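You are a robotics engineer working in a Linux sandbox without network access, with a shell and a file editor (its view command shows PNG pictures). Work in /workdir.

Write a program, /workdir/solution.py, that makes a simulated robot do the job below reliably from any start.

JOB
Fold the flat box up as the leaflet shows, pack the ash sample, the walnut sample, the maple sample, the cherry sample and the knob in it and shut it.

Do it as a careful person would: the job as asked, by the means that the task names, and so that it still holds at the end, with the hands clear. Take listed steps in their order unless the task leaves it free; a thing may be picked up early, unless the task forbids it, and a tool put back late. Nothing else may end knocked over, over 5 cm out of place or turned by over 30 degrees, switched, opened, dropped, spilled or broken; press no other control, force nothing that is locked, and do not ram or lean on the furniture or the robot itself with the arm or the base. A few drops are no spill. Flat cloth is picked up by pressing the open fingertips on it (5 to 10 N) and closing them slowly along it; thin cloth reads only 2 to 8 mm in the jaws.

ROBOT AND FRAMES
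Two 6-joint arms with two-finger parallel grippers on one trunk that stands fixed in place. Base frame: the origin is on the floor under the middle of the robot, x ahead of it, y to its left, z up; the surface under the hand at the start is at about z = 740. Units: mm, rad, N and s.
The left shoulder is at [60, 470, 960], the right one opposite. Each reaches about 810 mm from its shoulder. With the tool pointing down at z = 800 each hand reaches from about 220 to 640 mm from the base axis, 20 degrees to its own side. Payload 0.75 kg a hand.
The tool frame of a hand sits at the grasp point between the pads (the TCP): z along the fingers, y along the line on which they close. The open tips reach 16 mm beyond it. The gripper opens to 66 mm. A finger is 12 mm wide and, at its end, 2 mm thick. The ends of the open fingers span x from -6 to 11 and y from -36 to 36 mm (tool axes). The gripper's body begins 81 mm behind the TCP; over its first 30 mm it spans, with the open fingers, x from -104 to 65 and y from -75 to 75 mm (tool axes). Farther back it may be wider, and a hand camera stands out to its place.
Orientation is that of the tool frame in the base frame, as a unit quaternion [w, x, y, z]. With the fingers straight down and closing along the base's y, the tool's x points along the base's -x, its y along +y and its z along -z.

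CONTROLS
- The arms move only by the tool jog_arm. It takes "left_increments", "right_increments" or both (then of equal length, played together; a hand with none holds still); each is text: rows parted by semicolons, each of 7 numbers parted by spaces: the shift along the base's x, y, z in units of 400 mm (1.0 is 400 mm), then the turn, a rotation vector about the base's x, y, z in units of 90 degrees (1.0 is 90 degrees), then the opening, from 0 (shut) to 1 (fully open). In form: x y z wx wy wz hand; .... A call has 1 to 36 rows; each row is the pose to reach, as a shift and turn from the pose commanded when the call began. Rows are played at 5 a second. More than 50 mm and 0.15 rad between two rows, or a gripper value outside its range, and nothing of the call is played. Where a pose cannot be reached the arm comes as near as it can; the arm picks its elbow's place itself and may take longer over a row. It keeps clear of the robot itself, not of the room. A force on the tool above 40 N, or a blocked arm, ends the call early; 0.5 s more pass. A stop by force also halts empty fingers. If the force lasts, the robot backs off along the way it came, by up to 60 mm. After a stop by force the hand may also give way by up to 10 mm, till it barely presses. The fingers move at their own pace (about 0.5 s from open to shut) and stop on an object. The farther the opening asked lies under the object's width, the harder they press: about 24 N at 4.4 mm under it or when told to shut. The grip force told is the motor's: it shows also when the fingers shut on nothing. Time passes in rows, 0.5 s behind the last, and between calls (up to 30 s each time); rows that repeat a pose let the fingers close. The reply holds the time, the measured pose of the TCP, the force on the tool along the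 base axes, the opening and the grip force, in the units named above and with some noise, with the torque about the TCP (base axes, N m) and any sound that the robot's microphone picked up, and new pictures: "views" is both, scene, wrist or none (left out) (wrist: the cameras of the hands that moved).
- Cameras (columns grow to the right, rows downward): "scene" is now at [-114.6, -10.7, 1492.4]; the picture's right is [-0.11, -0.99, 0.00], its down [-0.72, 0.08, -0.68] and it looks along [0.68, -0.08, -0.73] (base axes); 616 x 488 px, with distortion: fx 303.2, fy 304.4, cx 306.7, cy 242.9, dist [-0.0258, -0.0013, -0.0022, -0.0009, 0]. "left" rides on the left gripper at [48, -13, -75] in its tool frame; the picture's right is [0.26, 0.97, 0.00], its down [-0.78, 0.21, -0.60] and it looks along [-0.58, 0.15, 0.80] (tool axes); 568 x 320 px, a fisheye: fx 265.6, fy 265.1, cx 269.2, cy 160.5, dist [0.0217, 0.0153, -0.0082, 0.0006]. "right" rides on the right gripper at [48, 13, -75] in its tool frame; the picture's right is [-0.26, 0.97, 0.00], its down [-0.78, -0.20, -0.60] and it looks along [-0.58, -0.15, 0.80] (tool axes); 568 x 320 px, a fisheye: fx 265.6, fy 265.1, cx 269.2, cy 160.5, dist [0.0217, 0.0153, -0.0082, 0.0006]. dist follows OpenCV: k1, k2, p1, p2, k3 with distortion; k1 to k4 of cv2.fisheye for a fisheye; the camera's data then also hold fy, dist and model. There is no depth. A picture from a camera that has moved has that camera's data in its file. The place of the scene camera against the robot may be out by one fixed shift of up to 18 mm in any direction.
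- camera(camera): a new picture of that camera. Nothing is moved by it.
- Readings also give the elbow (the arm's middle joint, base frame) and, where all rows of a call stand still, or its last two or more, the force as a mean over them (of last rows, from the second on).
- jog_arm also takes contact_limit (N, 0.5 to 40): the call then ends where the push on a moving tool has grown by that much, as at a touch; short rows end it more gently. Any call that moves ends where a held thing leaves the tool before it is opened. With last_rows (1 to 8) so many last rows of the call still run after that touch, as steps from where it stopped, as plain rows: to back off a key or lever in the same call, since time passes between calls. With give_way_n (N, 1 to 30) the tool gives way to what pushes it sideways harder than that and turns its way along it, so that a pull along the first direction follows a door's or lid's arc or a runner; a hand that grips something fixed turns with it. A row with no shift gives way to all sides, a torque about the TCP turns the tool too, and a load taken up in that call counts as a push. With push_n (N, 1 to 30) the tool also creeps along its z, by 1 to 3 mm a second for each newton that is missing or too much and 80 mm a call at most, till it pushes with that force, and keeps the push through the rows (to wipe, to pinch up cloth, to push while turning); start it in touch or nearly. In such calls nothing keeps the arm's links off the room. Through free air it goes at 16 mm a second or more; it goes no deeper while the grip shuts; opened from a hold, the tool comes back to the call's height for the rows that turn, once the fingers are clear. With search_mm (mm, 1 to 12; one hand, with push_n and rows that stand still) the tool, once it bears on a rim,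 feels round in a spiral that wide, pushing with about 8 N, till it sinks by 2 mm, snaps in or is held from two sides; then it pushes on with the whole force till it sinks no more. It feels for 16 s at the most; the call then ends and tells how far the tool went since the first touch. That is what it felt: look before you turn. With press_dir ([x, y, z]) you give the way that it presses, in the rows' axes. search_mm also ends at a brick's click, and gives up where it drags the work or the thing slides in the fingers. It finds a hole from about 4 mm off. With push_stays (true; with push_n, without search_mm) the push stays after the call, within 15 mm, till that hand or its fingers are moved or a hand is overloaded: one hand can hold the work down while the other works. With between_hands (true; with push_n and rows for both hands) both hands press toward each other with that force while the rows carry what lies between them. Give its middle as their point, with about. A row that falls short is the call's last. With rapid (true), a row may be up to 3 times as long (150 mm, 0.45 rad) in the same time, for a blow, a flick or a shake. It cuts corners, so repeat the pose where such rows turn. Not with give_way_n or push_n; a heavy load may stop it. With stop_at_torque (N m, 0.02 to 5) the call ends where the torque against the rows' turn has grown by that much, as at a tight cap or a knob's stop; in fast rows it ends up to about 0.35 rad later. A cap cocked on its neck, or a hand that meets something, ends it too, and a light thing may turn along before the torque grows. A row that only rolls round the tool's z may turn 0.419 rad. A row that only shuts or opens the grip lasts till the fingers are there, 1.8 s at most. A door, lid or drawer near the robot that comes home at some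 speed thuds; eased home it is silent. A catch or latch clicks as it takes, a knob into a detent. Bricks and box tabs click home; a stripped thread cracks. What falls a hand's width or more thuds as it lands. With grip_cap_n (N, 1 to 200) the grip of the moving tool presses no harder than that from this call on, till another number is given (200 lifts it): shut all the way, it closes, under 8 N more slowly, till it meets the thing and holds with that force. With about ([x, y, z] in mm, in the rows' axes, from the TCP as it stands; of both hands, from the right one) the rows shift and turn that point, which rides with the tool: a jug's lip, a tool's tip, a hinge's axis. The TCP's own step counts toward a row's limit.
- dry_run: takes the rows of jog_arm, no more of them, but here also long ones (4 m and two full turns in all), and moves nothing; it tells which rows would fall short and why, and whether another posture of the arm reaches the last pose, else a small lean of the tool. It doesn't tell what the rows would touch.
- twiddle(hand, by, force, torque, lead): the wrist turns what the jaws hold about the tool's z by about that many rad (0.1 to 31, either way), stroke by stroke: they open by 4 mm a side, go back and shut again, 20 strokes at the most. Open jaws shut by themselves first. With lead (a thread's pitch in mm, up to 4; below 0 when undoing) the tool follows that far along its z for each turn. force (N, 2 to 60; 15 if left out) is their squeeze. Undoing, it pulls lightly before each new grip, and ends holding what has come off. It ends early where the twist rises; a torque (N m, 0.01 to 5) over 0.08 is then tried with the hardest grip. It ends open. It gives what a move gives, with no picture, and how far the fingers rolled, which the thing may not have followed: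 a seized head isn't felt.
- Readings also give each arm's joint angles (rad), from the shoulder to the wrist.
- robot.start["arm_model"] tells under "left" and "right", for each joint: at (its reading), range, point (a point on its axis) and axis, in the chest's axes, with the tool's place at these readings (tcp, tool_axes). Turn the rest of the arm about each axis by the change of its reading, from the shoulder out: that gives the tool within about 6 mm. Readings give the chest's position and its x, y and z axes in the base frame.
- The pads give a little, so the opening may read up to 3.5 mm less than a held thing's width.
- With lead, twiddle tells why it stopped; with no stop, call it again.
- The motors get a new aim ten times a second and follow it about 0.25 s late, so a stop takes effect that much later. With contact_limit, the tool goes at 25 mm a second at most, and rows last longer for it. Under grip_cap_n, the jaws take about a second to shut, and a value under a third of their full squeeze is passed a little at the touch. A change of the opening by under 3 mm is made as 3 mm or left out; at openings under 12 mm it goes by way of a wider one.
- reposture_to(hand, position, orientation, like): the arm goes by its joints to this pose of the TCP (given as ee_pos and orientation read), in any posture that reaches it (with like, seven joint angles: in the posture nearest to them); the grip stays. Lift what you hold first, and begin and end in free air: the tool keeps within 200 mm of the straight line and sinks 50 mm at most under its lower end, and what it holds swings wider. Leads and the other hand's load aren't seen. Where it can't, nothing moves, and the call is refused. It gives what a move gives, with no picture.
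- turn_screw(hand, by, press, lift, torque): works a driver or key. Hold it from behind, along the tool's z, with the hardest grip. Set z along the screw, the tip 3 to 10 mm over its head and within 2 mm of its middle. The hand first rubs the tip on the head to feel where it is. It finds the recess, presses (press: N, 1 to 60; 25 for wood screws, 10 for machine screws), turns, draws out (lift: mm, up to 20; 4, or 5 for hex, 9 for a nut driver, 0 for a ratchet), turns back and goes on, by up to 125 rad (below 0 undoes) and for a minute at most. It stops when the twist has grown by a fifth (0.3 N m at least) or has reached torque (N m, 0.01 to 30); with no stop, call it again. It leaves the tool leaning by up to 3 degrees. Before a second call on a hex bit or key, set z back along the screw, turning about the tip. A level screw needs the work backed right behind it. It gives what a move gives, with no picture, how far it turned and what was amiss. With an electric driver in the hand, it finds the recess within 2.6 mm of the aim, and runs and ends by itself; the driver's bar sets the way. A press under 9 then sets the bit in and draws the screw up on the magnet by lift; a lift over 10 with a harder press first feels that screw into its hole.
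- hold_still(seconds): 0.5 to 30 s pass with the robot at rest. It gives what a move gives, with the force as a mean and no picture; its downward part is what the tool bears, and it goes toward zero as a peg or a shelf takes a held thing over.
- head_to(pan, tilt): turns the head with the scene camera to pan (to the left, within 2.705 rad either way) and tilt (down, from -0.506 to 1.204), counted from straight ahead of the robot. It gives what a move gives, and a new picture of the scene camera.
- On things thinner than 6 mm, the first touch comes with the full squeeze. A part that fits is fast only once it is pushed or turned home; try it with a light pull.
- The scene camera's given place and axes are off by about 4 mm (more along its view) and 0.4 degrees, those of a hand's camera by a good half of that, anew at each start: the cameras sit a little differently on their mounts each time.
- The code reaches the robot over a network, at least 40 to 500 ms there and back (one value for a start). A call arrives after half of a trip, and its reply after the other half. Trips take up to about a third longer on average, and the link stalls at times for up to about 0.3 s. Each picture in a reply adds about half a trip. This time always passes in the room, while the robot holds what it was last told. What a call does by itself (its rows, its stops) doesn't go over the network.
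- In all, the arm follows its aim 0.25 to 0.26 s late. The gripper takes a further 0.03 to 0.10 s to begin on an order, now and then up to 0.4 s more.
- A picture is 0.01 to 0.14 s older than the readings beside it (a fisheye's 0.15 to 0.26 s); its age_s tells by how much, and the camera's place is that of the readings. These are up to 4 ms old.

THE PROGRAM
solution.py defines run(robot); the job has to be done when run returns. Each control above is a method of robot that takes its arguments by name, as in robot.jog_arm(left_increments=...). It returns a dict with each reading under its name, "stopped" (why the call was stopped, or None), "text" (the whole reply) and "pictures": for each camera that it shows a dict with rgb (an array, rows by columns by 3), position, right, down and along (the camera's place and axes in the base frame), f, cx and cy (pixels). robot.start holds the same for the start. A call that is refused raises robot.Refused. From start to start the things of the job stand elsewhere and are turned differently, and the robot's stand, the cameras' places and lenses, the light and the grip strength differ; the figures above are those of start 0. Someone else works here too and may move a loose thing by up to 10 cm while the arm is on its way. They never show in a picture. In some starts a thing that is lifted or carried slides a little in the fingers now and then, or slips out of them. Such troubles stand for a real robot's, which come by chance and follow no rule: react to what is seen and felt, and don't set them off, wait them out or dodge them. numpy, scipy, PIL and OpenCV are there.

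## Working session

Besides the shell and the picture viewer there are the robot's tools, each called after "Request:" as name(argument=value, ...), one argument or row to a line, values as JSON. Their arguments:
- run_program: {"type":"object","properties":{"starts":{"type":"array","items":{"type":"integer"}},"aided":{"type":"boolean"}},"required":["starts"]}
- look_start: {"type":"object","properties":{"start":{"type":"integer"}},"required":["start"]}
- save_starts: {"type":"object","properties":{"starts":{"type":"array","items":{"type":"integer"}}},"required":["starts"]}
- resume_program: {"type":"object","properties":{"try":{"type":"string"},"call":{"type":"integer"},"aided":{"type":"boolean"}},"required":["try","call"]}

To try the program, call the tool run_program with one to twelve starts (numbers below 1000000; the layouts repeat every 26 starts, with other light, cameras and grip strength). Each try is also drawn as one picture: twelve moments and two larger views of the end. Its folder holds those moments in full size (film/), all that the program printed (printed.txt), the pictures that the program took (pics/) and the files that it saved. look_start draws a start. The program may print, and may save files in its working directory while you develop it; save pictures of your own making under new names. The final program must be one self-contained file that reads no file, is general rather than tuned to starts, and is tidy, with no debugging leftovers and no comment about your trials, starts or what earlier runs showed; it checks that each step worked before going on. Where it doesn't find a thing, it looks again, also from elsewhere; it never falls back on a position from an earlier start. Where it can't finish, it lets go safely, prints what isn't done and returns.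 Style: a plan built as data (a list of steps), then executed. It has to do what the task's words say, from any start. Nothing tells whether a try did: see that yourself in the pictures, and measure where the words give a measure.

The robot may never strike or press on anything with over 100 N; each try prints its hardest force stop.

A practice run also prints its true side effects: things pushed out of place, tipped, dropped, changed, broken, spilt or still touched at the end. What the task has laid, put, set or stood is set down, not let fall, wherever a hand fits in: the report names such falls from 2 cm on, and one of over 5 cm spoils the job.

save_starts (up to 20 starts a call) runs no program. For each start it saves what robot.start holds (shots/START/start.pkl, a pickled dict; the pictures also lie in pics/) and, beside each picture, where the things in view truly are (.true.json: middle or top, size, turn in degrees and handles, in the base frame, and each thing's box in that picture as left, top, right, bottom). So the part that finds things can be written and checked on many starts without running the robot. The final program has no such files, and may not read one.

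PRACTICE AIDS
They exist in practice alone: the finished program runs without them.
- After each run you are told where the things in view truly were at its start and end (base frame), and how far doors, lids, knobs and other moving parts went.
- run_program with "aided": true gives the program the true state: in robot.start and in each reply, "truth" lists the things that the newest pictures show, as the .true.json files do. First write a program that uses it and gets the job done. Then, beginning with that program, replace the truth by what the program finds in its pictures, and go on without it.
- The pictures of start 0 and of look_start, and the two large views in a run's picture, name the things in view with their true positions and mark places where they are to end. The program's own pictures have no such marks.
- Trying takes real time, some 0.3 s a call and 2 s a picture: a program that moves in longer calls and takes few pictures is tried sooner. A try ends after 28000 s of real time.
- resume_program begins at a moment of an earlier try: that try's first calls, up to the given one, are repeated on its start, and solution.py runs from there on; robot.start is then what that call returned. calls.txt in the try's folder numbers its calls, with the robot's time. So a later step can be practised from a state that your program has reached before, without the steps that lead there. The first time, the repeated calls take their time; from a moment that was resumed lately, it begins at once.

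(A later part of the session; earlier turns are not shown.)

```bash
cd /workdir && ls && wc -l src/*
```

```text
boxm.py
build.sh
calib.pkl
cals.py
clr.py
dev.py
dry.py
e1.py
e10.py
e11.py
e12.py
e13.py
e14.py
e15.py
e16.py
e2.py
e3.py
e4.py
e5.py
e6.py
e7.py
e8.py
e9.py
errm.py
errm2.py
fine.py
fold.py
fr.py
kin.py
lg.sh
lib0.py
lib1.py
lib2.py
log.txt
mk.py
mk.sh
mkcal.py
mkr.py
mock.py
mont.py
off.py
off2.py
outl.py
ov.py
parts.py
pics
rc.py
runs
shots
solution.py
src
start0
stf.py
t1.py
t2.py
t3.py
top.py
tv1.py
tv2.py
tv3.py
x.py
  108 src/dev.py
  223 src/p1.py
  269 src/p2.py
  264 src/p3.py
  456 src/p4.py
  471 src/p5.py
 1791 total
```

```bash
cd /workdir && cat src/p1*
```

```text
"""Fold a flat mailer box, pack four wood samples and a knob in it, and shut it.

The program finds the blank, calibrates both arms against its outline, clears a place to work,
and then runs PLAN. Card springs back, so every crease that has to stand is bent well past its
angle. Each step looks first, checks its result, and is tried again after a setback.

Lengths are in mm, forces in N, joint angles in rad and all other angles in degrees. The box has
its own axes: u across it, away from the robot, and v from the lid toward the front wall.
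"""
import re
from collections import namedtuple

import cv2
import numpy as np
from scipy.spatial import cKDTree
from scipy.spatial.transform import Rotation

X, Y, Z = np.eye(3)
NO_FORCE = np.zeros(3)
TABLE = 740.0


class Setback(Exception):
    """A step did not go as planned."""


# ---------------------------------------------------------------- geometry

def sin(angle):
    return np.sin(np.radians(angle))


def cos(angle):
    return np.cos(np.radians(angle))


def heading(v):
    return np.degrees(np.arctan2(v[1], v[0]))


def wrap(angle, period=360):
    return (angle + period / 2) % period - period / 2


def norm(v):
    return np.linalg.norm(v, axis=-1)


def unit(v):
    return v / np.maximum(norm(v), 1e-9)[..., None]


def spin(vector):
    """The matrix of a rotation vector in rad."""
    return cv2.Rodrigues(np.array(vector, float))[0]


def about(axis, angle):
    return spin(axis * np.radians(angle))


def turn(end, start):
    """The rotation vector that takes one orientation to another."""
    return Rotation.from_matrix(end @ start.T).as_rotvec()


def frame(fingers, closing):
    """The tool's axes from the way its fingers point and the line on which they close."""
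    z = unit(fingers)
    y = unit(closing - z * (closing @ z))
    return np.column_stack([np.cross(y, z), y, z])


def pointing(azimuth, tilt=0, roll=0):
    """A tool whose fingers point toward an azimuth, tilted from straight down."""
    return about(Z, azimuth) @ about(Y, 180 - tilt) @ about(Z, roll)


def leaning(closing, side, tilt, toe=0, roll=1):
    """A tool that leans to one side; toe turns its tips toward the closing direction."""
    z = -Z * cos(tilt) - side * sin(tilt)
    return frame(z * cos(toe) + closing * sin(toe), roll * (closing * cos(toe) - z * sin(toe)))


def raised(outward, angle):
    """The way along a panel that lay flat toward outward and has been raised by an angle."""
    return outward * cos(angle) + Z * sin(angle)


# ---------------------------------------------------------------- the things

def mirrored(half):
    return half + [(-u, v) for u, v in half[::-1]]


def box_layout():
    """Each panel of the blank: its parent, a point on its crease, its outward way, its outline."""
    panels = {
        "base": (None, None, None, mirrored([(91.5, 91.5), (91.5, -91.5)])),
        "front wall": ("base", (0, 91.5), (0, 1), mirrored([(90, 142.5), (90, 91.5)])),
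        "wall top": ("front wall", (0, 142.5), (0, 1), mirrored([(89, 150), (89, 142.5)])),
        "inner wall": ("wall top", (0, 150), (0, 1), mirrored([(86.1, 198.5), (88.5, 150)])),
        "back wall": ("base", (0, -91.5), (0, -1), mirrored([(90, -91.5), (90, -142.8)])),
        "lid": ("back wall", (0, -142.8), (0, -1), mirrored([(87, -142.8), (87, -316)])),
        "flap": ("lid", (0, -316), (0, -1), mirrored([(81.5, -316), (70, -357.8)]))}
    side = [(91.5, 88.3), (142.5, 88.3), (142.5, -88.3), (91.5, -88.3)]
    ear = [(95.5, 88.3), (95.5, 147.8), (130.4, 147.8), (140.5, 127.5), (140.5, 88.3)]
    wing = [(87, -147.2), (104.4, -157.3), (116.6, -172.1), (129.3, -196.2), (129.3, -292.2),
            (87, -314.5)]
    tab = [(33, 198.5), (33, 201.5), (67, 201.5), (67, 198.5)]
    for name, s in (("near", -1), ("far", 1)):
        panels[f"{name} side"] = ("base", (91.5 * s, 0), (s, 0), np.multiply(side, (s, 1)))
        panels[f"{name} wing"] = ("lid", (87 * s, 0), (s, 0), np.multiply(wing, (s, 1)))
        panels[f"{name} tab"] = ("inner wall", (0, 198.5), (0, 1), np.multiply(tab, (s, 1)))
        for end, t in (("front", 1), ("back", -1)):
            panels[f"{name} {end} ear"] = (f"{name} side", (0, 88.3 * t), (0, t),
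                                           np.multiply(ear, (s, t)))
    return panels


PANELS = box_layout()


class Prism:
    """A convex outline with a thickness, with points along its rims and over its top."""

    def __init__(self, outline, thickness, spacing):
        corners = np.array(outline, float)
        sides = np.roll(corners, -1, axis=0) - corners
        normals = unit(sides[:, ::-1] * [1, -1])
        normals *= np.sign(((corners - corners.mean(0)) * normals).sum(1))[:, None]
        half = thickness / 2
        self.normals = np.vstack([np.c_[normals, np.zeros(len(corners))], Z, -Z])
        self.offsets = np.r_[(corners * normals).sum(1), half, half]
        rim = [(*(corner + side * (k + 0.5) / n), z, *unit(side), 0)
               for corner, side in zip(corners, sides)
               for n in [max(1, int(norm(side) / spacing))] for k in range(n) for z in (half, -half)]
        self.rim, self.along = np.hsplit(np.array(rim), 2)
        axes = [np.arange(lo + spacing / 2, hi, spacing * 2) for lo, hi in
                zip(corners.min(0), corners.max(0))]
        grid = np.array([(u, v, half) for u in axes[0] for v in axes[1]]).reshape(-1, 3)
        self.top = grid[(grid @ self.normals[:-2].T < self.offsets[:-2]).all(1)]

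    def hit(self, origin, rays):
        """Which rays, in the prism's own axes, pass through it."""
        slope = rays @ self.normals.T + 1e-12
        depth = (self.offsets - self.normals @ origin) / slope
        entry = np.where(slope < 0, depth, 0).max(1)
        return np.maximum(entry, 0) < np.where(slope > 0, depth, np.inf).min(1)


class Body:
    """Prisms that lie on the table at a pose: x, y and yaw."""
    warmth = 0.11

    def __init__(self, name, prisms=None):
        self.name, self.prisms = name, prisms
        self.pose, self.floor = np.zeros(3), TABLE

    @property
    def axes(self):
        return about(Z, self.pose[2])

    def at(self, u, v, height=0):
        return np.array([*self.pose[:2], self.floor]) + self.axes @ [u, v, height]

    def local(self, point):
        return (point - self.at(0, 0)) @ self.axes

    def hit(self, origin, rays, names=None):
        hit = np.zeros(len(rays), bool)
        for name, (axes, shift) in self.places().items():
            if names is None or name in names:
                hit |= self.prisms[name].hit((origin - shift) @ axes, rays @ axes)
        return hit

    def rims(self):
        """Points along all rims, and the way each rim runs there."""
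        placed = [(self.prisms[name], *place) for name, place in self.places().items()]
        return (np.vstack([shift + prism.rim @ axes.T for prism, axes, shift in placed]),
                np.vstack([prism.along @ axes.T for prism, axes, shift in placed]))

    def surface(self):
        return np.vstack([shift + self.prisms[name].top @ axes.T
                          for name, (axes, shift) in self.places().items()])


class Box(Body):
    def __init__(self):
        super().__init__("box", {name: Prism(panel[3], 3, 6) for name, panel in PANELS.items()})
        self.angles = dict.fromkeys(PANELS, 0.0)

    def places(self):
        places = {"base": (self.axes, self.at(0, 0, 1.5))}
        for name, (parent, crease, outward, _) in PANELS.items():
            if parent:
                axes, shift = places[parent]
                fold = about(np.array([outward[1], -outward[0], 0.0]), self.angles[name])
                crease = np.array([*crease, 0.0])
                places[name] = (axes @ fold, shift + axes @ (crease - fold @ crease))
        return places


class Thing(Body):
    """A sample or the knob, in tiers of length, width, bottom and top. Its u axis is its long
    way; the fingers close across that."""
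    warmth = 0.05

    def __init__(self, name, tiers):
        self.tiers, self.seen, self.packed = tiers, False, False
        length, self.width, _, self.height = tiers[-1]
        self.round = length == self.width
        super().__init__(name, {k: Prism(self.outline(*tier[:2]), tier[3] - tier[2], 3)
                                for k, tier in enumerate(tiers)})
        self.ring = Prism(self.outline(length + 22, self.width + 22), 0, 6).rim[::2] + Z * self.height / 2

    def outline(self, length, width):
        if self.round:
            return [(width / 2 * cos(a), width / 2 * sin(a)) for a in range(0, 360, 15)]
        return mirrored([(length / 2, width / 2), (length / 2, -width / 2)])

    def places(self):
        return {k: (self.axes, self.at(0, 0, (tier[2] + tier[3]) / 2)) for k, tier in enumerate(self.tiers)}
```

```bash
cd /workdir && cat src/p2*
```

```text
# ---------------------------------------------------------------- the arms

SIDE = {"left": 1, "right": -1}
LOWEST = np.array([-3.054, -1.815, 0.035, -3.054, -1.832, -3.054])
HIGHEST = np.array([3.054, 1.221, 3.106, 3.054, 2.199, 3.054])
UPPER_ARM, FOREARM, HAND = np.array([59.5, 0, 300]), 300.0, 199.8
TIP = np.array([2.5, 0, 16])
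STIFFNESS = np.array([65, 265, 227, 15, 72, 10])        # of the joints, N m / rad
LAG = np.array([5.5, 11, 7.5, 3, 2, 4.5]) / 1000        # behind a command, from friction
SAG = np.array([0, -17, -9, 0, -3, 0]) / 1000           # command that offsets the arm's weight
FULL_GAP = 66

# How far off the readings may be: joint offsets, a shift and a turn in the base frame, and the
# shift and turn of the hand's camera on its mount.
ARM_DOUBT = np.repeat([0.02, 0.04, 8, 0.012, 2.5, 0.004], 3)


def shoulder(name):
    return np.array([60, 470 * SIDE[name], 960.0])


def forward(name, q):
    """The TCP and the tool's axes at joint angles q."""
    s = -SIDE[name]
    axes = spin(Z * s * q[0]) @ spin(Y * q[1])
    elbow = shoulder(name) + axes @ UPPER_ARM
    axes = axes @ spin(Y * q[2])
    wrist = elbow + axes[:, 2] * FOREARM
    axes = axes @ spin(Z * s * q[3]) @ spin(Y * q[4]) @ spin(Z * s * q[5])
    return wrist + axes[:, 2] * HAND, axes


def inverse(name, tcp, axes):
    """Joint angles for a pose, with the wrist bent down; None beyond the arm's reach."""
    s = -SIDE[name]
    w = tcp - HAND * axes[:, 2] - shoulder(name)
    upper, offset = norm(UPPER_ARM), np.arctan2(UPPER_ARM[0], UPPER_ARM[2])
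    c = (w @ w - upper ** 2 - FOREARM ** 2) / (2 * upper * FOREARM)
    if abs(c) > 1:
        return None
    waist, bend = np.arctan2(w[1], w[0]), np.arccos(c)
    lift = (np.arctan2(norm(w[:2]), w[2]) - offset
            - np.arctan2(FOREARM * np.sin(bend), upper + FOREARM * c))
    m = (spin(Z * waist) @ spin(Y * (lift + bend + offset))).T @ axes
    return np.array([s * waist, lift, bend + offset, s * np.arctan2(m[1, 2], m[0, 2]),
                     np.arccos(np.clip(m[2, 2], -1, 1)), s * np.arctan2(m[2, 1], -m[2, 0])])


def true_pose(name, q, errors):
    tcp, axes = forward(name, q + errors[:6])
    return tcp + errors[6:9], spin(errors[9:12]) @ axes


def jacobian(place, q):
    return np.array([place(q + step) - place(q) for step in np.eye(6) * 1e-4]).T * 1e4


def block(*spans):
    """Points on the faces of a block."""
    ticks = [np.linspace(lo, hi, int(np.ceil((hi - lo) / 12)) + 1) for lo, hi in spans]
    points = np.array(np.meshgrid(*ticks)).reshape(3, -1).T
    return points[np.any([np.isin(points[:, i], spans[i]) for i in range(3)], axis=0)]


GRIPPER = np.vstack([block((-25, 25), (-75, 75), (-119, -72)),
                     block((25, 65), (-30, 30), (-105, -72)),
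                     block((-104, -25), (-28, 28), (-150, -100)),
                     block((-35, 35), (-35, 35), (-200, -119))])
FINGER = np.array([(x, y, 16 - d) for d in (0, 4, 9, 16, 24, 34, 46, 60, 74, 88)
                   for x in np.linspace(-2.5 - min(d, 50) * 0.49, 7.5 + min(d, 60) * 0.22, 3)
                   for y in (0, 2 + min(d, 50) * 0.49)])

Row = namedtuple("Row", "tcp axes gap q")


class Hand:
    """Queues rows for one arm. Its targets are true places of the fingertips: between them
    (finger 0), or at the inner face of one finger (1 or -1, along the tool's y). Places,
    orientations and forces are given in the axes of the body that the hand works on."""

    def __init__(self, name, reply, body):
        self.name, self.body, self.errors = name, body, np.zeros(18)
        self.rows, self.sag, self.lag = [], SAG.copy(), np.zeros(6)
        self.read(reply)
        self.q, self.gap, self.force = self.measured, self.width, NO_FORCE
        self.command = forward(name, self.q)

    def read(self, reply):
        q = np.delete(np.array(reply[f"{self.name}_joint angles"]), 2)
        miss = reply[f"{self.name}_ee_pos"] - forward(self.name, q)[0]
        self.measured = q + np.linalg.pinv(jacobian(lambda a: forward(self.name, a)[0], q)) @ miss
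        self.width = reply[f"{self.name}_finger_gap"]

    def pose(self, q, finger=0, gap=0):
        tcp, axes = true_pose(self.name, q, self.errors)
        return self.body.local(tcp + axes @ (TIP + Y * finger * gap / 2)), self.body.axes.T @ axes

    def aim(self, finger=0):
        return self.pose(self.q, finger, self.gap)

    def now(self, finger=0):
        return self.pose(self.measured, finger, self.width)[0]

    def push(self):
        """The force that the fingertips exert, judged by how far they trail their aim."""
        moves = jacobian(lambda q: self.pose(q)[0], self.q)
        compliance = moves @ (moves / STIFFNESS).T / 1000
        return self.force + np.linalg.solve(compliance, self.aim()[0] - self.now())

    def solve(self, point, axes, finger=0, gap=0):
        point, axes = self.body.at(*point), self.body.axes @ axes
        tcp = point - axes @ (TIP + Y * finger * gap / 2) - self.errors[6:9]
        q = inverse(self.name, tcp, spin(-self.errors[9:12]) @ axes)
        if q is None or ((q - self.errors[:6] - LOWEST) * (HIGHEST - q + self.errors[:6]) < 0).any():
            raise Setback(f"the {self.name} hand cannot reach {point.round()}")
        return q - self.errors[:6]

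    def reaches(self, point, axes):
        """Whether the arm takes this pose with room to spare."""
        try:
            q = self.solve(point, axes)
        except Setback:
            return False
        return q[1] < 1.15 and q[2] > 0.5 and 0.25 < q[4] < 2.1 and np.abs(q[[3, 5]]).max() < 2.9

    def outline(self, q, gap):
        """Points on the gripper, and points along the middle of the arm's links."""
        tcp, axes = true_pose(self.name, q, self.errors)
        finger = FINGER + Y * gap / 2
        root = shoulder(self.name)
        elbow = root + spin(-Z * SIDE[self.name] * q[0]) @ spin(Y * q[1]) @ UPPER_ARM
        links = np.vstack([np.linspace(tcp - HAND * axes[:, 2], elbow, 16),
                           np.linspace(elbow, root, 10)])
        return tcp + np.vstack([finger, finger * [1, -1, 1], GRIPPER]) @ axes.T, links

    def queue(self, q, gap, force, finger=0):
        """One row, commanded so far beyond q that the soft joints exert the force there."""
        self.lag = np.clip(self.lag + (q - self.q) / 0.002, -1, 1)
        self.q, self.gap, self.force = q, gap, force
        command = q + self.sag + LAG * self.lag
        if force.any():
            command += force @ jacobian(lambda a: self.pose(a, finger, gap)[0], q) / STIFFNESS / 1000
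        self.rows.append(Row(*forward(self.name, command), gap, q))

    def line(self, point=None, axes=None, gap=None, force=None, finger=0, step=8, rows=1):
        """Straight to a pose, gap and force; what is left out stays as it is."""
        (point0, axes0), gap0, force0 = self.aim(finger), self.gap, self.force
        shift = np.zeros(3) if point is None else point - point0
        twist = np.zeros(3) if axes is None else turn(axes, axes0)
        gap, force = gap0 if gap is None else gap, force0 if force is None else force
        rows = int(np.ceil(max(rows, norm(shift) / step, norm(twist) * 100 / min(step, 12))))
        for t in np.arange(1, rows + 1) / rows:
            opening = gap0 + (gap - gap0) * t
            q = self.solve(point0 + shift * t, spin(twist * t) @ axes0, finger, opening)
            self.queue(q, opening, force0 + (force - force0) * t, finger)

    def by(self, shift, **how):
        self.line(self.aim()[0] + shift, **how)

    def swing(self, point, axes, gap=None, finger=0):
        """By the joints to a pose."""
        gap = self.gap if gap is None else gap
        self.sweep(self.solve(point, axes, finger, gap), gap)

    def sweep(self, q, gap):
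        start = self.q
        poses = [forward(self.name, a) for a in np.linspace(start, q, 11)]
        rows = max(max(norm(a[0] - b[0]) / 4, norm(turn(a[1], b[1])) / 0.0125)
                   for a, b in zip(poses, poses[1:]))
        for a in np.linspace(start, q, int(max(rows, np.abs(q - start).max() / 0.2)) + 2)[1:]:
            self.queue(a, gap, NO_FORCE)


class Rig:
    """Plays the queued rows of both hands and keeps track of what has been commanded."""

    def __init__(self, robot, body):
        self.robot = robot
        self.hands = [Hand(name, robot.start, body) for name in SIDE]
        self.calls = self.clicks = 0

    def take(self, reply):
        self.calls += 1
        for hand in self.hands:
            hand.read(reply)
        self.clicks += sum(line.count("click") for line in reply["text"].splitlines()
                           if line.startswith("heard"))

    def room(self, rows):
        """The distance between the two arms."""
        (a, links_a), (b, links_b) = [hand.outline(row.q, row.gap)
                                      for hand, row in zip(self.hands, rows)]
        a, links_a = cKDTree(a), cKDTree(links_a)
        return min(a.query(b)[0].min(), a.query(links_b)[0].min() - 40,
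                   links_a.query(b)[0].min() - 40, links_a.query(links_b)[0].min() - 80)

    def play(self, hold=1, settle=False, loaded=False, **options):
        """With settle, the hands end in free air, and learn how far they rest off their aim.
        Card may leave the fingers on the way; a thing that they are loaded with may not."""
        moving = [hand for hand in self.hands if hand.rows]
        queues = [hand.rows or [Row(*hand.command, hand.gap, hand.q)] for hand in self.hands]
        count = max(len(queue) for queue in queues) + hold
        todo = [[queue[min(k, len(queue) - 1)] for queue in queues] for k in range(count)]
        for hand in moving:
            hand.rows = []
        if min(self.room(rows) for rows in todo[::-3]) < 2:
            raise Setback("the arms would meet")
        named = moving
        while todo:
            todo = self.divided(todo)
            part, todo = todo[:36], todo[36:]
            reply = self.send(part, named, options)
            if reply["stopped"]:
                self.yielded()
                if loaded or "held thing" not in reply["stopped"]:
                    raise Setback(reply["stopped"])
                row = int(re.search(r"row (\d+)", reply["stopped"] + " row 1").group(1))
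                done = min(row, len(part)) - 1
                todo, named = [part[done]] + part[done:] + todo, self.hands
        for hand in moving:
            if norm(hand.aim()[0] - hand.now()) > 45:
                raise Setback(f"the {hand.name} hand did not get where it was sent")
            if settle:
                hand.sag += (hand.q - hand.measured) * [0.8, 0.8, 0.8, 0.4, 0.6, 0.4]

    def divided(self, todo):
        """The same path in rows that are short enough for the robot."""
        short, before = [], [hand.command for hand in self.hands]
        for rows in todo:
            steps = [(a[0], a[1], b.tcp - a[0], turn(b.axes, a[1]), b) for a, b in zip(before, rows)]
            n = int(max(max(norm(step[2]) / 48, norm(step[3]) / 0.145) for step in steps)) + 1
            short += [[row._replace(tcp=tcp + shift * k / n, axes=spin(twist * k / n) @ axes)
                       for tcp, axes, shift, twist, row in steps] for k in range(1, n + 1)]
            before = rows
        return short

    def send(self, part, named, options):
        increments = {}
        for hand, rows in zip(self.hands, zip(*part)):
            if hand in named:
                tcp, axes = hand.command
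                table = [[*(row.tcp - tcp) / 400, *turn(row.axes, axes) / (np.pi / 2),
                          np.clip(row.gap / FULL_GAP, 0, 1)] for row in rows]
                increments[f"{hand.name}_increments"] = "; ".join(
                    " ".join(f"{value:.5f}" for value in line) for line in table)
        reply = self.robot.jog_arm(**increments, **options)
        for hand, row in zip(self.hands, part[-1]):
            hand.command = row[:2]
        self.take(reply)
        return reply

    def yielded(self):
        """A stop leaves both arms commanded to where they were, and those in the air sink a little."""
        for hand in self.hands:
            sunk = np.minimum(hand.sag + LAG, 0) * [0, 1, 1, 0, 0, 0] * (hand.force[2] > -8)
            hand.command = forward(hand.name, hand.measured + sunk)

    def home(self):
        """Both arms by their joints to poses clear of the table, which fixes their commands anew."""
        for hand in self.hands:
            tcp, axes = np.array([330, 330 * SIDE[hand.name], 1050.0]), pointing(0)
            q = inverse(hand.name, tcp, axes)
            self.take(self.robot.reposture_to(
                hand=hand.name, position=tcp.tolist(), like=np.insert(q, 2, 0).tolist(),
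                orientation=np.roll(Rotation.from_matrix(axes).as_quat(), 1).tolist()))
            hand.rows, hand.sag, hand.force = [], SAG.copy(), NO_FORCE
            hand.command, hand.q = (tcp, axes), q - SAG
```

```bash
cd /workdir && cat src/p3*
```

```text
# ---------------------------------------------------------------- seeing

SCENE_DOUBT = np.repeat([10, 0.007], 3)     # shift and turn of the scene camera


class View:
    """A picture with the place of its camera, balanced by the table's colour in all pictures
    that this camera has taken."""

    def __init__(self, picture, hand, errors, whites):
        self.lens, self.hand = picture, hand
        self.errors = hand.errors if hand else errors
        self.told = (np.array(picture["position"], float),
                     np.column_stack([picture[axis] for axis in ("right", "down", "along")]))
        if hand:
            self.q = hand.measured
            tcp, axes = forward(hand.name, self.q)
            self.told = (self.told[0] - tcp) @ axes, axes.T @ self.told[1]
        self.slack = np.zeros(6)
        self.slack_doubt = np.repeat([0.8, 0.003] if hand else [1.2, 0.0005], 3)
        self.place()
        rgb = cv2.GaussianBlur(picture["rgb"].astype(np.float32), (0, 0), 0.7)
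        whites.append(self.white(rgb))
        self.rgb = rgb / np.median(whites, axis=0).astype(np.float32)

    def place(self):
        """Works out the camera's pose from the known errors, and this picture's own slack."""
        errors, (eye, axes) = self.errors, self.told
        eye, axes = eye + errors[-6:-3], spin(errors[-3:]) @ axes
        if self.hand:
            tcp, tool = true_pose(self.hand.name, self.q, errors)
            eye, axes = tcp + tool @ eye, tool @ axes
        self.eye, self.axes = eye - axes @ self.slack[:3], axes @ spin(-self.slack[3:])

    def on_table(self, rays):
        """Which rays end on the free part of the table."""
        x, y, _ = (self.eye + rays * ((TABLE - self.eye[2]) / np.minimum(rays[:, 2:], -1e-3))).T
        return (np.abs(x - 465) < 175) & (np.abs(y + 150) < 500)

    def white(self, rgb):
        pixels = np.mgrid[0:rgb.shape[1]:4, 0:rgb.shape[0]:4].reshape(2, -1).T
        pixels = pixels[self.on_table(self.rays(pixels))]
        colours = np.vstack([rgb[pixels[:, 1], pixels[:, 0]], [1, 1, 1]])
        level = np.percentile(colours[:, 2], 97)
        white = colours[colours[:, 2] >= 0.76 * level]
        unclipped = white[white.max(1) < 250]
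        white = unclipped if len(unclipped) > 30 else white
        return np.median(white / white[:, 2:], axis=0) * level

    def pixels(self, points):
        """Where points in the camera's own axes show."""
        (x, y, z), k = np.moveaxis(points, -1, 0), self.lens["dist"]
        if self.lens["model"] == "fisheye":
            radius = np.hypot(x, y) + 1e-9
            angle = np.minimum(np.arctan2(radius, z), 1.6)
            scale = angle * np.polyval([*k[3::-1], 1], angle ** 2) / radius
            a, b = x * scale, y * scale
        else:
            x, y = x / np.maximum(z, 1), y / np.maximum(z, 1)
            r2 = x * x + y * y
            scale = 1 + r2 * (k[0] + r2 * k[1])
            a = x * scale + 2 * k[2] * x * y + k[3] * (r2 + 2 * x * x)
            b = y * scale + 2 * k[3] * x * y + k[2] * (r2 + 2 * y * y)
        return np.stack([a * self.lens["f"] + self.lens["cx"],
                         b * self.lens["fy"] + self.lens["cy"]], axis=-1)

    def project(self, points):
        return self.pixels((points - self.eye) @ self.axes)

    def rays(self, pixels):
        lens = self.lens
        if len(pixels) == 0:
            return np.zeros((0, 3))
        matrix = np.array([[lens["f"], 0, lens["cx"]], [0, lens["fy"], lens["cy"]], [0, 0, 1]])
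        undistort = cv2.fisheye.undistortPoints if lens["model"] == "fisheye" else cv2.undistortPoints
        flat = undistort(np.array(pixels, float).reshape(-1, 1, 2), matrix, np.array(lens["dist"]))
        return np.c_[flat[:, 0], np.ones(len(flat))] @ self.axes.T

    def inside(self, pixels, margin=0):
        return ((pixels >= margin) & (pixels < np.array(self.rgb.shape[1::-1]) - 1 - margin)).all(-1)

    def evidence(self, body):
        """A map that is 1 where the body's material shows, -1 on the table, and 0 on the arms."""
        return np.subtract(*classify(self.rgb, body.warmth), dtype=np.float32)

    def sample(self, image, points):
        pixels = self.project(points)
        inside = self.inside(pixels)
        index = np.rint(pixels * inside[..., None]).astype(int)
        return image[index[..., 1], index[..., 0]] * inside


def classify(rgb, warmth):
    """Which balanced colours are card or wood, and which are the table."""
    red, blue = rgb[..., 0], rgb[..., 2]
    warm = (red - blue) / (red + blue + 0.02)
    return (warm > warmth) & (red > 0.17), (np.abs(warm) < 0.7 * warmth) & (blue > 0.42)


def edges(view, body, reach):
    """Looks for the body's silhouette up to reach pixels from where it should be.

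    Returns the rim points that were found, their pixels, the silhouette's normals there, and
    the number of points at which the picture plainly disagrees."""
    points, along = body.rims()
    pixels = view.project(points)
    normals = unit((view.project(points + along) - pixels)[:, ::-1] * [1, -1])
    index = np.nonzero(view.inside(pixels, 4))[0]

    def covered(offset):
        return body.hit(view.eye, view.rays(pixels[index] + normals[index] * offset))

    ahead, behind = covered(0.2), covered(-0.2)
    normals[index[ahead]] *= -1
    index = index[ahead != behind]
    index = index[~covered(4) & covered(-3)]
    pixels, normals = pixels[index], normals[index]
    if len(index) == 0:
        return index, pixels, normals, 0
    offsets = np.arange(-reach - 3, reach + 3.1, 0.5)
    lines = (pixels[:, None] + normals[:, None] * offsets[:, None]).astype(np.float32)
    colours = cv2.remap(view.rgb, lines[..., 0], lines[..., 1], cv2.INTER_LINEAR)
    material, table = classify(colours, body.warmth)
    tint = colours[..., 0] - colours[..., 2]
    drop = tint[:, 4:-8] - tint[:, 8:-4]
    before, here, after = drop[:, :-2], drop[:, 1:-1], drop[:, 2:]
    valid = (here >= before) & (here > after) & material[:, 2:-12] & table[:, 13:-1]
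    best = np.argmax(here * valid / (1 + (offsets[7:-7] / reach) ** 2), axis=1)
    row = np.arange(len(index))
    found = valid[row, best] & (here[row, best] > 0.02)
    bulge = np.minimum(before - 2 * here + after, -1e-9)[row, best]
    shift = offsets[7:-7][best] + 0.25 * (before - after)[row, best] / bulge
    beyond = view.on_table(view.rays(lines[:, -1]))
    wrong = ~found & (table[:, :6].all(1) | material[:, -6:].all(1) & beyond)
    return index[found], (pixels + normals * shift[:, None])[found], normals[found], wrong.sum()


def adjust(views, body, unknowns, reaches):
    """Fits the body's silhouette to the pictures.

    An unknown is an array or dict, a key into it, and how far its value may be off. Returns how
    many points of each picture agree with the result, and how many disagree."""
    start = np.array([store[key] for store, key, _ in unknowns], float)
    doubt = np.concatenate([[u[2] for u in unknowns]] + [view.slack_doubt for view in views])
    count = len(unknowns)

    def in_cameras(found):
        points = body.rims()[0]
        for view in views:
            view.place()
        return np.vstack([(points[f[0]] - view.eye) @ view.axes for view, f in zip(views, found)])

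    for reach in reaches:
        found = [edges(view, body, reach if view.hand else min(reach, 2 + reach / 4)) for view in views]
        points = in_cameras(found)
        parts = np.split(np.arange(len(points)), np.cumsum([len(f[0]) for f in found])[:-1])
        miss, slopes = np.zeros(len(points)), np.zeros((len(points), 3))
        matrix = np.zeros((len(points), len(doubt)))
        for k, (view, part, (_, pixels, normals, _)) in enumerate(zip(views, parts, found)):
            across = [((view.pixels(points[part] + step) - pixels) * normals).sum(1)
                      for step in (0, X, Y, Z)]
            miss[part], slopes[part] = across[0], np.transpose(across[1:] - across[0])
            matrix[part, count + 6 * k:count + 6 * k + 6] = np.c_[
                slopes[part], np.cross(points[part], slopes[part])] * view.slack_doubt
        for k, (store, key, spread) in enumerate(unknowns):
            store[key] += spread / 100
            matrix[:, k] = ((in_cameras(found) - points) * slopes).sum(1) * 100
            store[key] -= spread / 100
        now = np.concatenate([[store[key] for store, key, _ in unknowns] - start]
                             + [view.slack for view in views]) / doubt
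        step = np.zeros(len(doubt))
        for scale in np.geomspace(reach / 2, max(0.5, reach / 8), 6):
            weighted = matrix.T / (1 + ((miss + matrix @ step) / scale) ** 2) / (scale + 0.5) ** 2
            step = -np.linalg.solve(weighted @ matrix + np.eye(len(step)), weighted @ miss + now)
        miss, step = miss + matrix @ step, step * doubt
        for (store, key, _), change in zip(unknowns, step):
            store[key] += change
        for view, change in zip(views, step[count:].reshape(-1, 6)):
            view.slack += change
            view.place()
    agree = np.array([(np.abs(miss[part]) < 1.2).sum() for part in parts])
    return agree, np.array([len(part) + f[3] for part, f in zip(parts, found)]) - agree


def pose_unknowns(body, shift=15, yaw=6):
    return [(body.pose, 0, shift), (body.pose, 1, shift), (body.pose, 2, yaw)]


def search(views, body, spans, step, yaws, hide=()):
    """Moves the body to the pose on a grid that fits the pictures best; returns its score.

    Small things must also have table around them, and what is in hide does not count."""
    points = body.local(body.surface())
    points = points[::len(points) // 200 + 1]
    weights = np.full(len(points), 1 / len(points))
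    if isinstance(body, Thing):
        points = np.vstack([points, body.ring])
        weights = np.r_[weights, np.full(len(body.ring), -1 / len(body.ring))] / 2
    grid = np.array(np.meshgrid(*[np.arange(lo, hi + 1, step) for lo, hi in spans], body.floor))
    grid = grid.reshape(3, -1).T
    scores = np.zeros((len(yaws), len(grid)))
    for view in views:
        image = view.evidence(body)
        for other in hide:
            pixels = np.argwhere(image > 0)
            image[tuple(pixels[other.hit(view.eye, view.rays(pixels[:, ::-1]))].T)] = -1
        for score, yaw in zip(scores, yaws):
            score += view.sample(image, grid[:, None] + points @ about(Z, yaw).T) @ weights
    k, n = np.unravel_index(scores.argmax(), scores.shape)
    body.pose[:] = *grid[n, :2], yaws[k]
    return scores[k, n] / len(views)


def around(body, shift):
    return [(value - shift, value + shift) for value in body.pose[:2]]


def align(view, box):
    """Turns and shifts an uncalibrated hand camera till the blank shows where it should.
    Returns whether it then does."""
    points = box.surface()[::3]
    image = cv2.GaussianBlur(view.evidence(box), (0, 0), 2)
    rim = box.rims()[0][::4]
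    ring = rim + unit(rim - box.at(0, -80, 1.5)) * 20
    ring = ring[~np.any([box.hit(point + Z * 50, -Z[None]) for point in ring], axis=1)]
    tcp = true_pose(view.hand.name, view.q, view.errors)[0]
    best = np.zeros(3)
    for size in (0.035, 0.012):
        twists = best + size * (np.indices((7, 7, 7)).reshape(3, -1).T - 3)
        turns = Rotation.from_rotvec(-twists).as_matrix().transpose(0, 2, 1)
        on, off = [view.sample(image, tcp + (p - tcp) @ turns).mean(1) for p in (points, ring)]
        best = twists[(on - off / 2 - norm(twists) / 5).argmax()]
    view.slack[3:] = -best @ view.axes
    view.slack[:3] = -np.cross(best, view.eye - tcp) @ view.axes
    view.place()
    usual, view.slack_doubt = view.slack_doubt, np.repeat([10, 0.05], 3)
    agree, disagree = adjust([view], box, [], (24, 12, 6, 3))
    view.slack_doubt = usual
    return agree[0] > 50 + 2 * disagree[0]


def hinge_angle(views, box, panel, angles):
    """Of the angles that explain the pictures best, the one nearest to the expected angle."""
    expected = box.angles[panel]
    carried = [panel]
    for name, (parent, *_) in PANELS.items():
        if parent in carried:
            carried.append(name)
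    scores = np.zeros(len(angles))
    for view in views:
        image = view.evidence(box)
        image[::2] *= view.hand is None
        stride = 3 if view.hand else 1
        pixels = np.argwhere(image[::stride, ::stride]) * stride
        rays = view.rays(pixels[:, ::-1])
        reach = box.at(0, -80) - view.eye
        near = norm(np.cross(unit(rays), reach)) < 320
        rays, values = rays[near], image[tuple(pixels[near].T)]
        free = ~box.hit(view.eye, rays, set(PANELS) - set(carried))
        for k, box.angles[panel] in enumerate(angles):
            scores[k] += values[free] @ box.hit(view.eye, rays[free], carried)
    good = np.array(angles)[scores >= scores.max() - 0.2 * np.ptp(scores) - 8]
    box.angles[panel] = float(np.clip(expected, good.min(), good.max()))
    return box.angles[panel]
```

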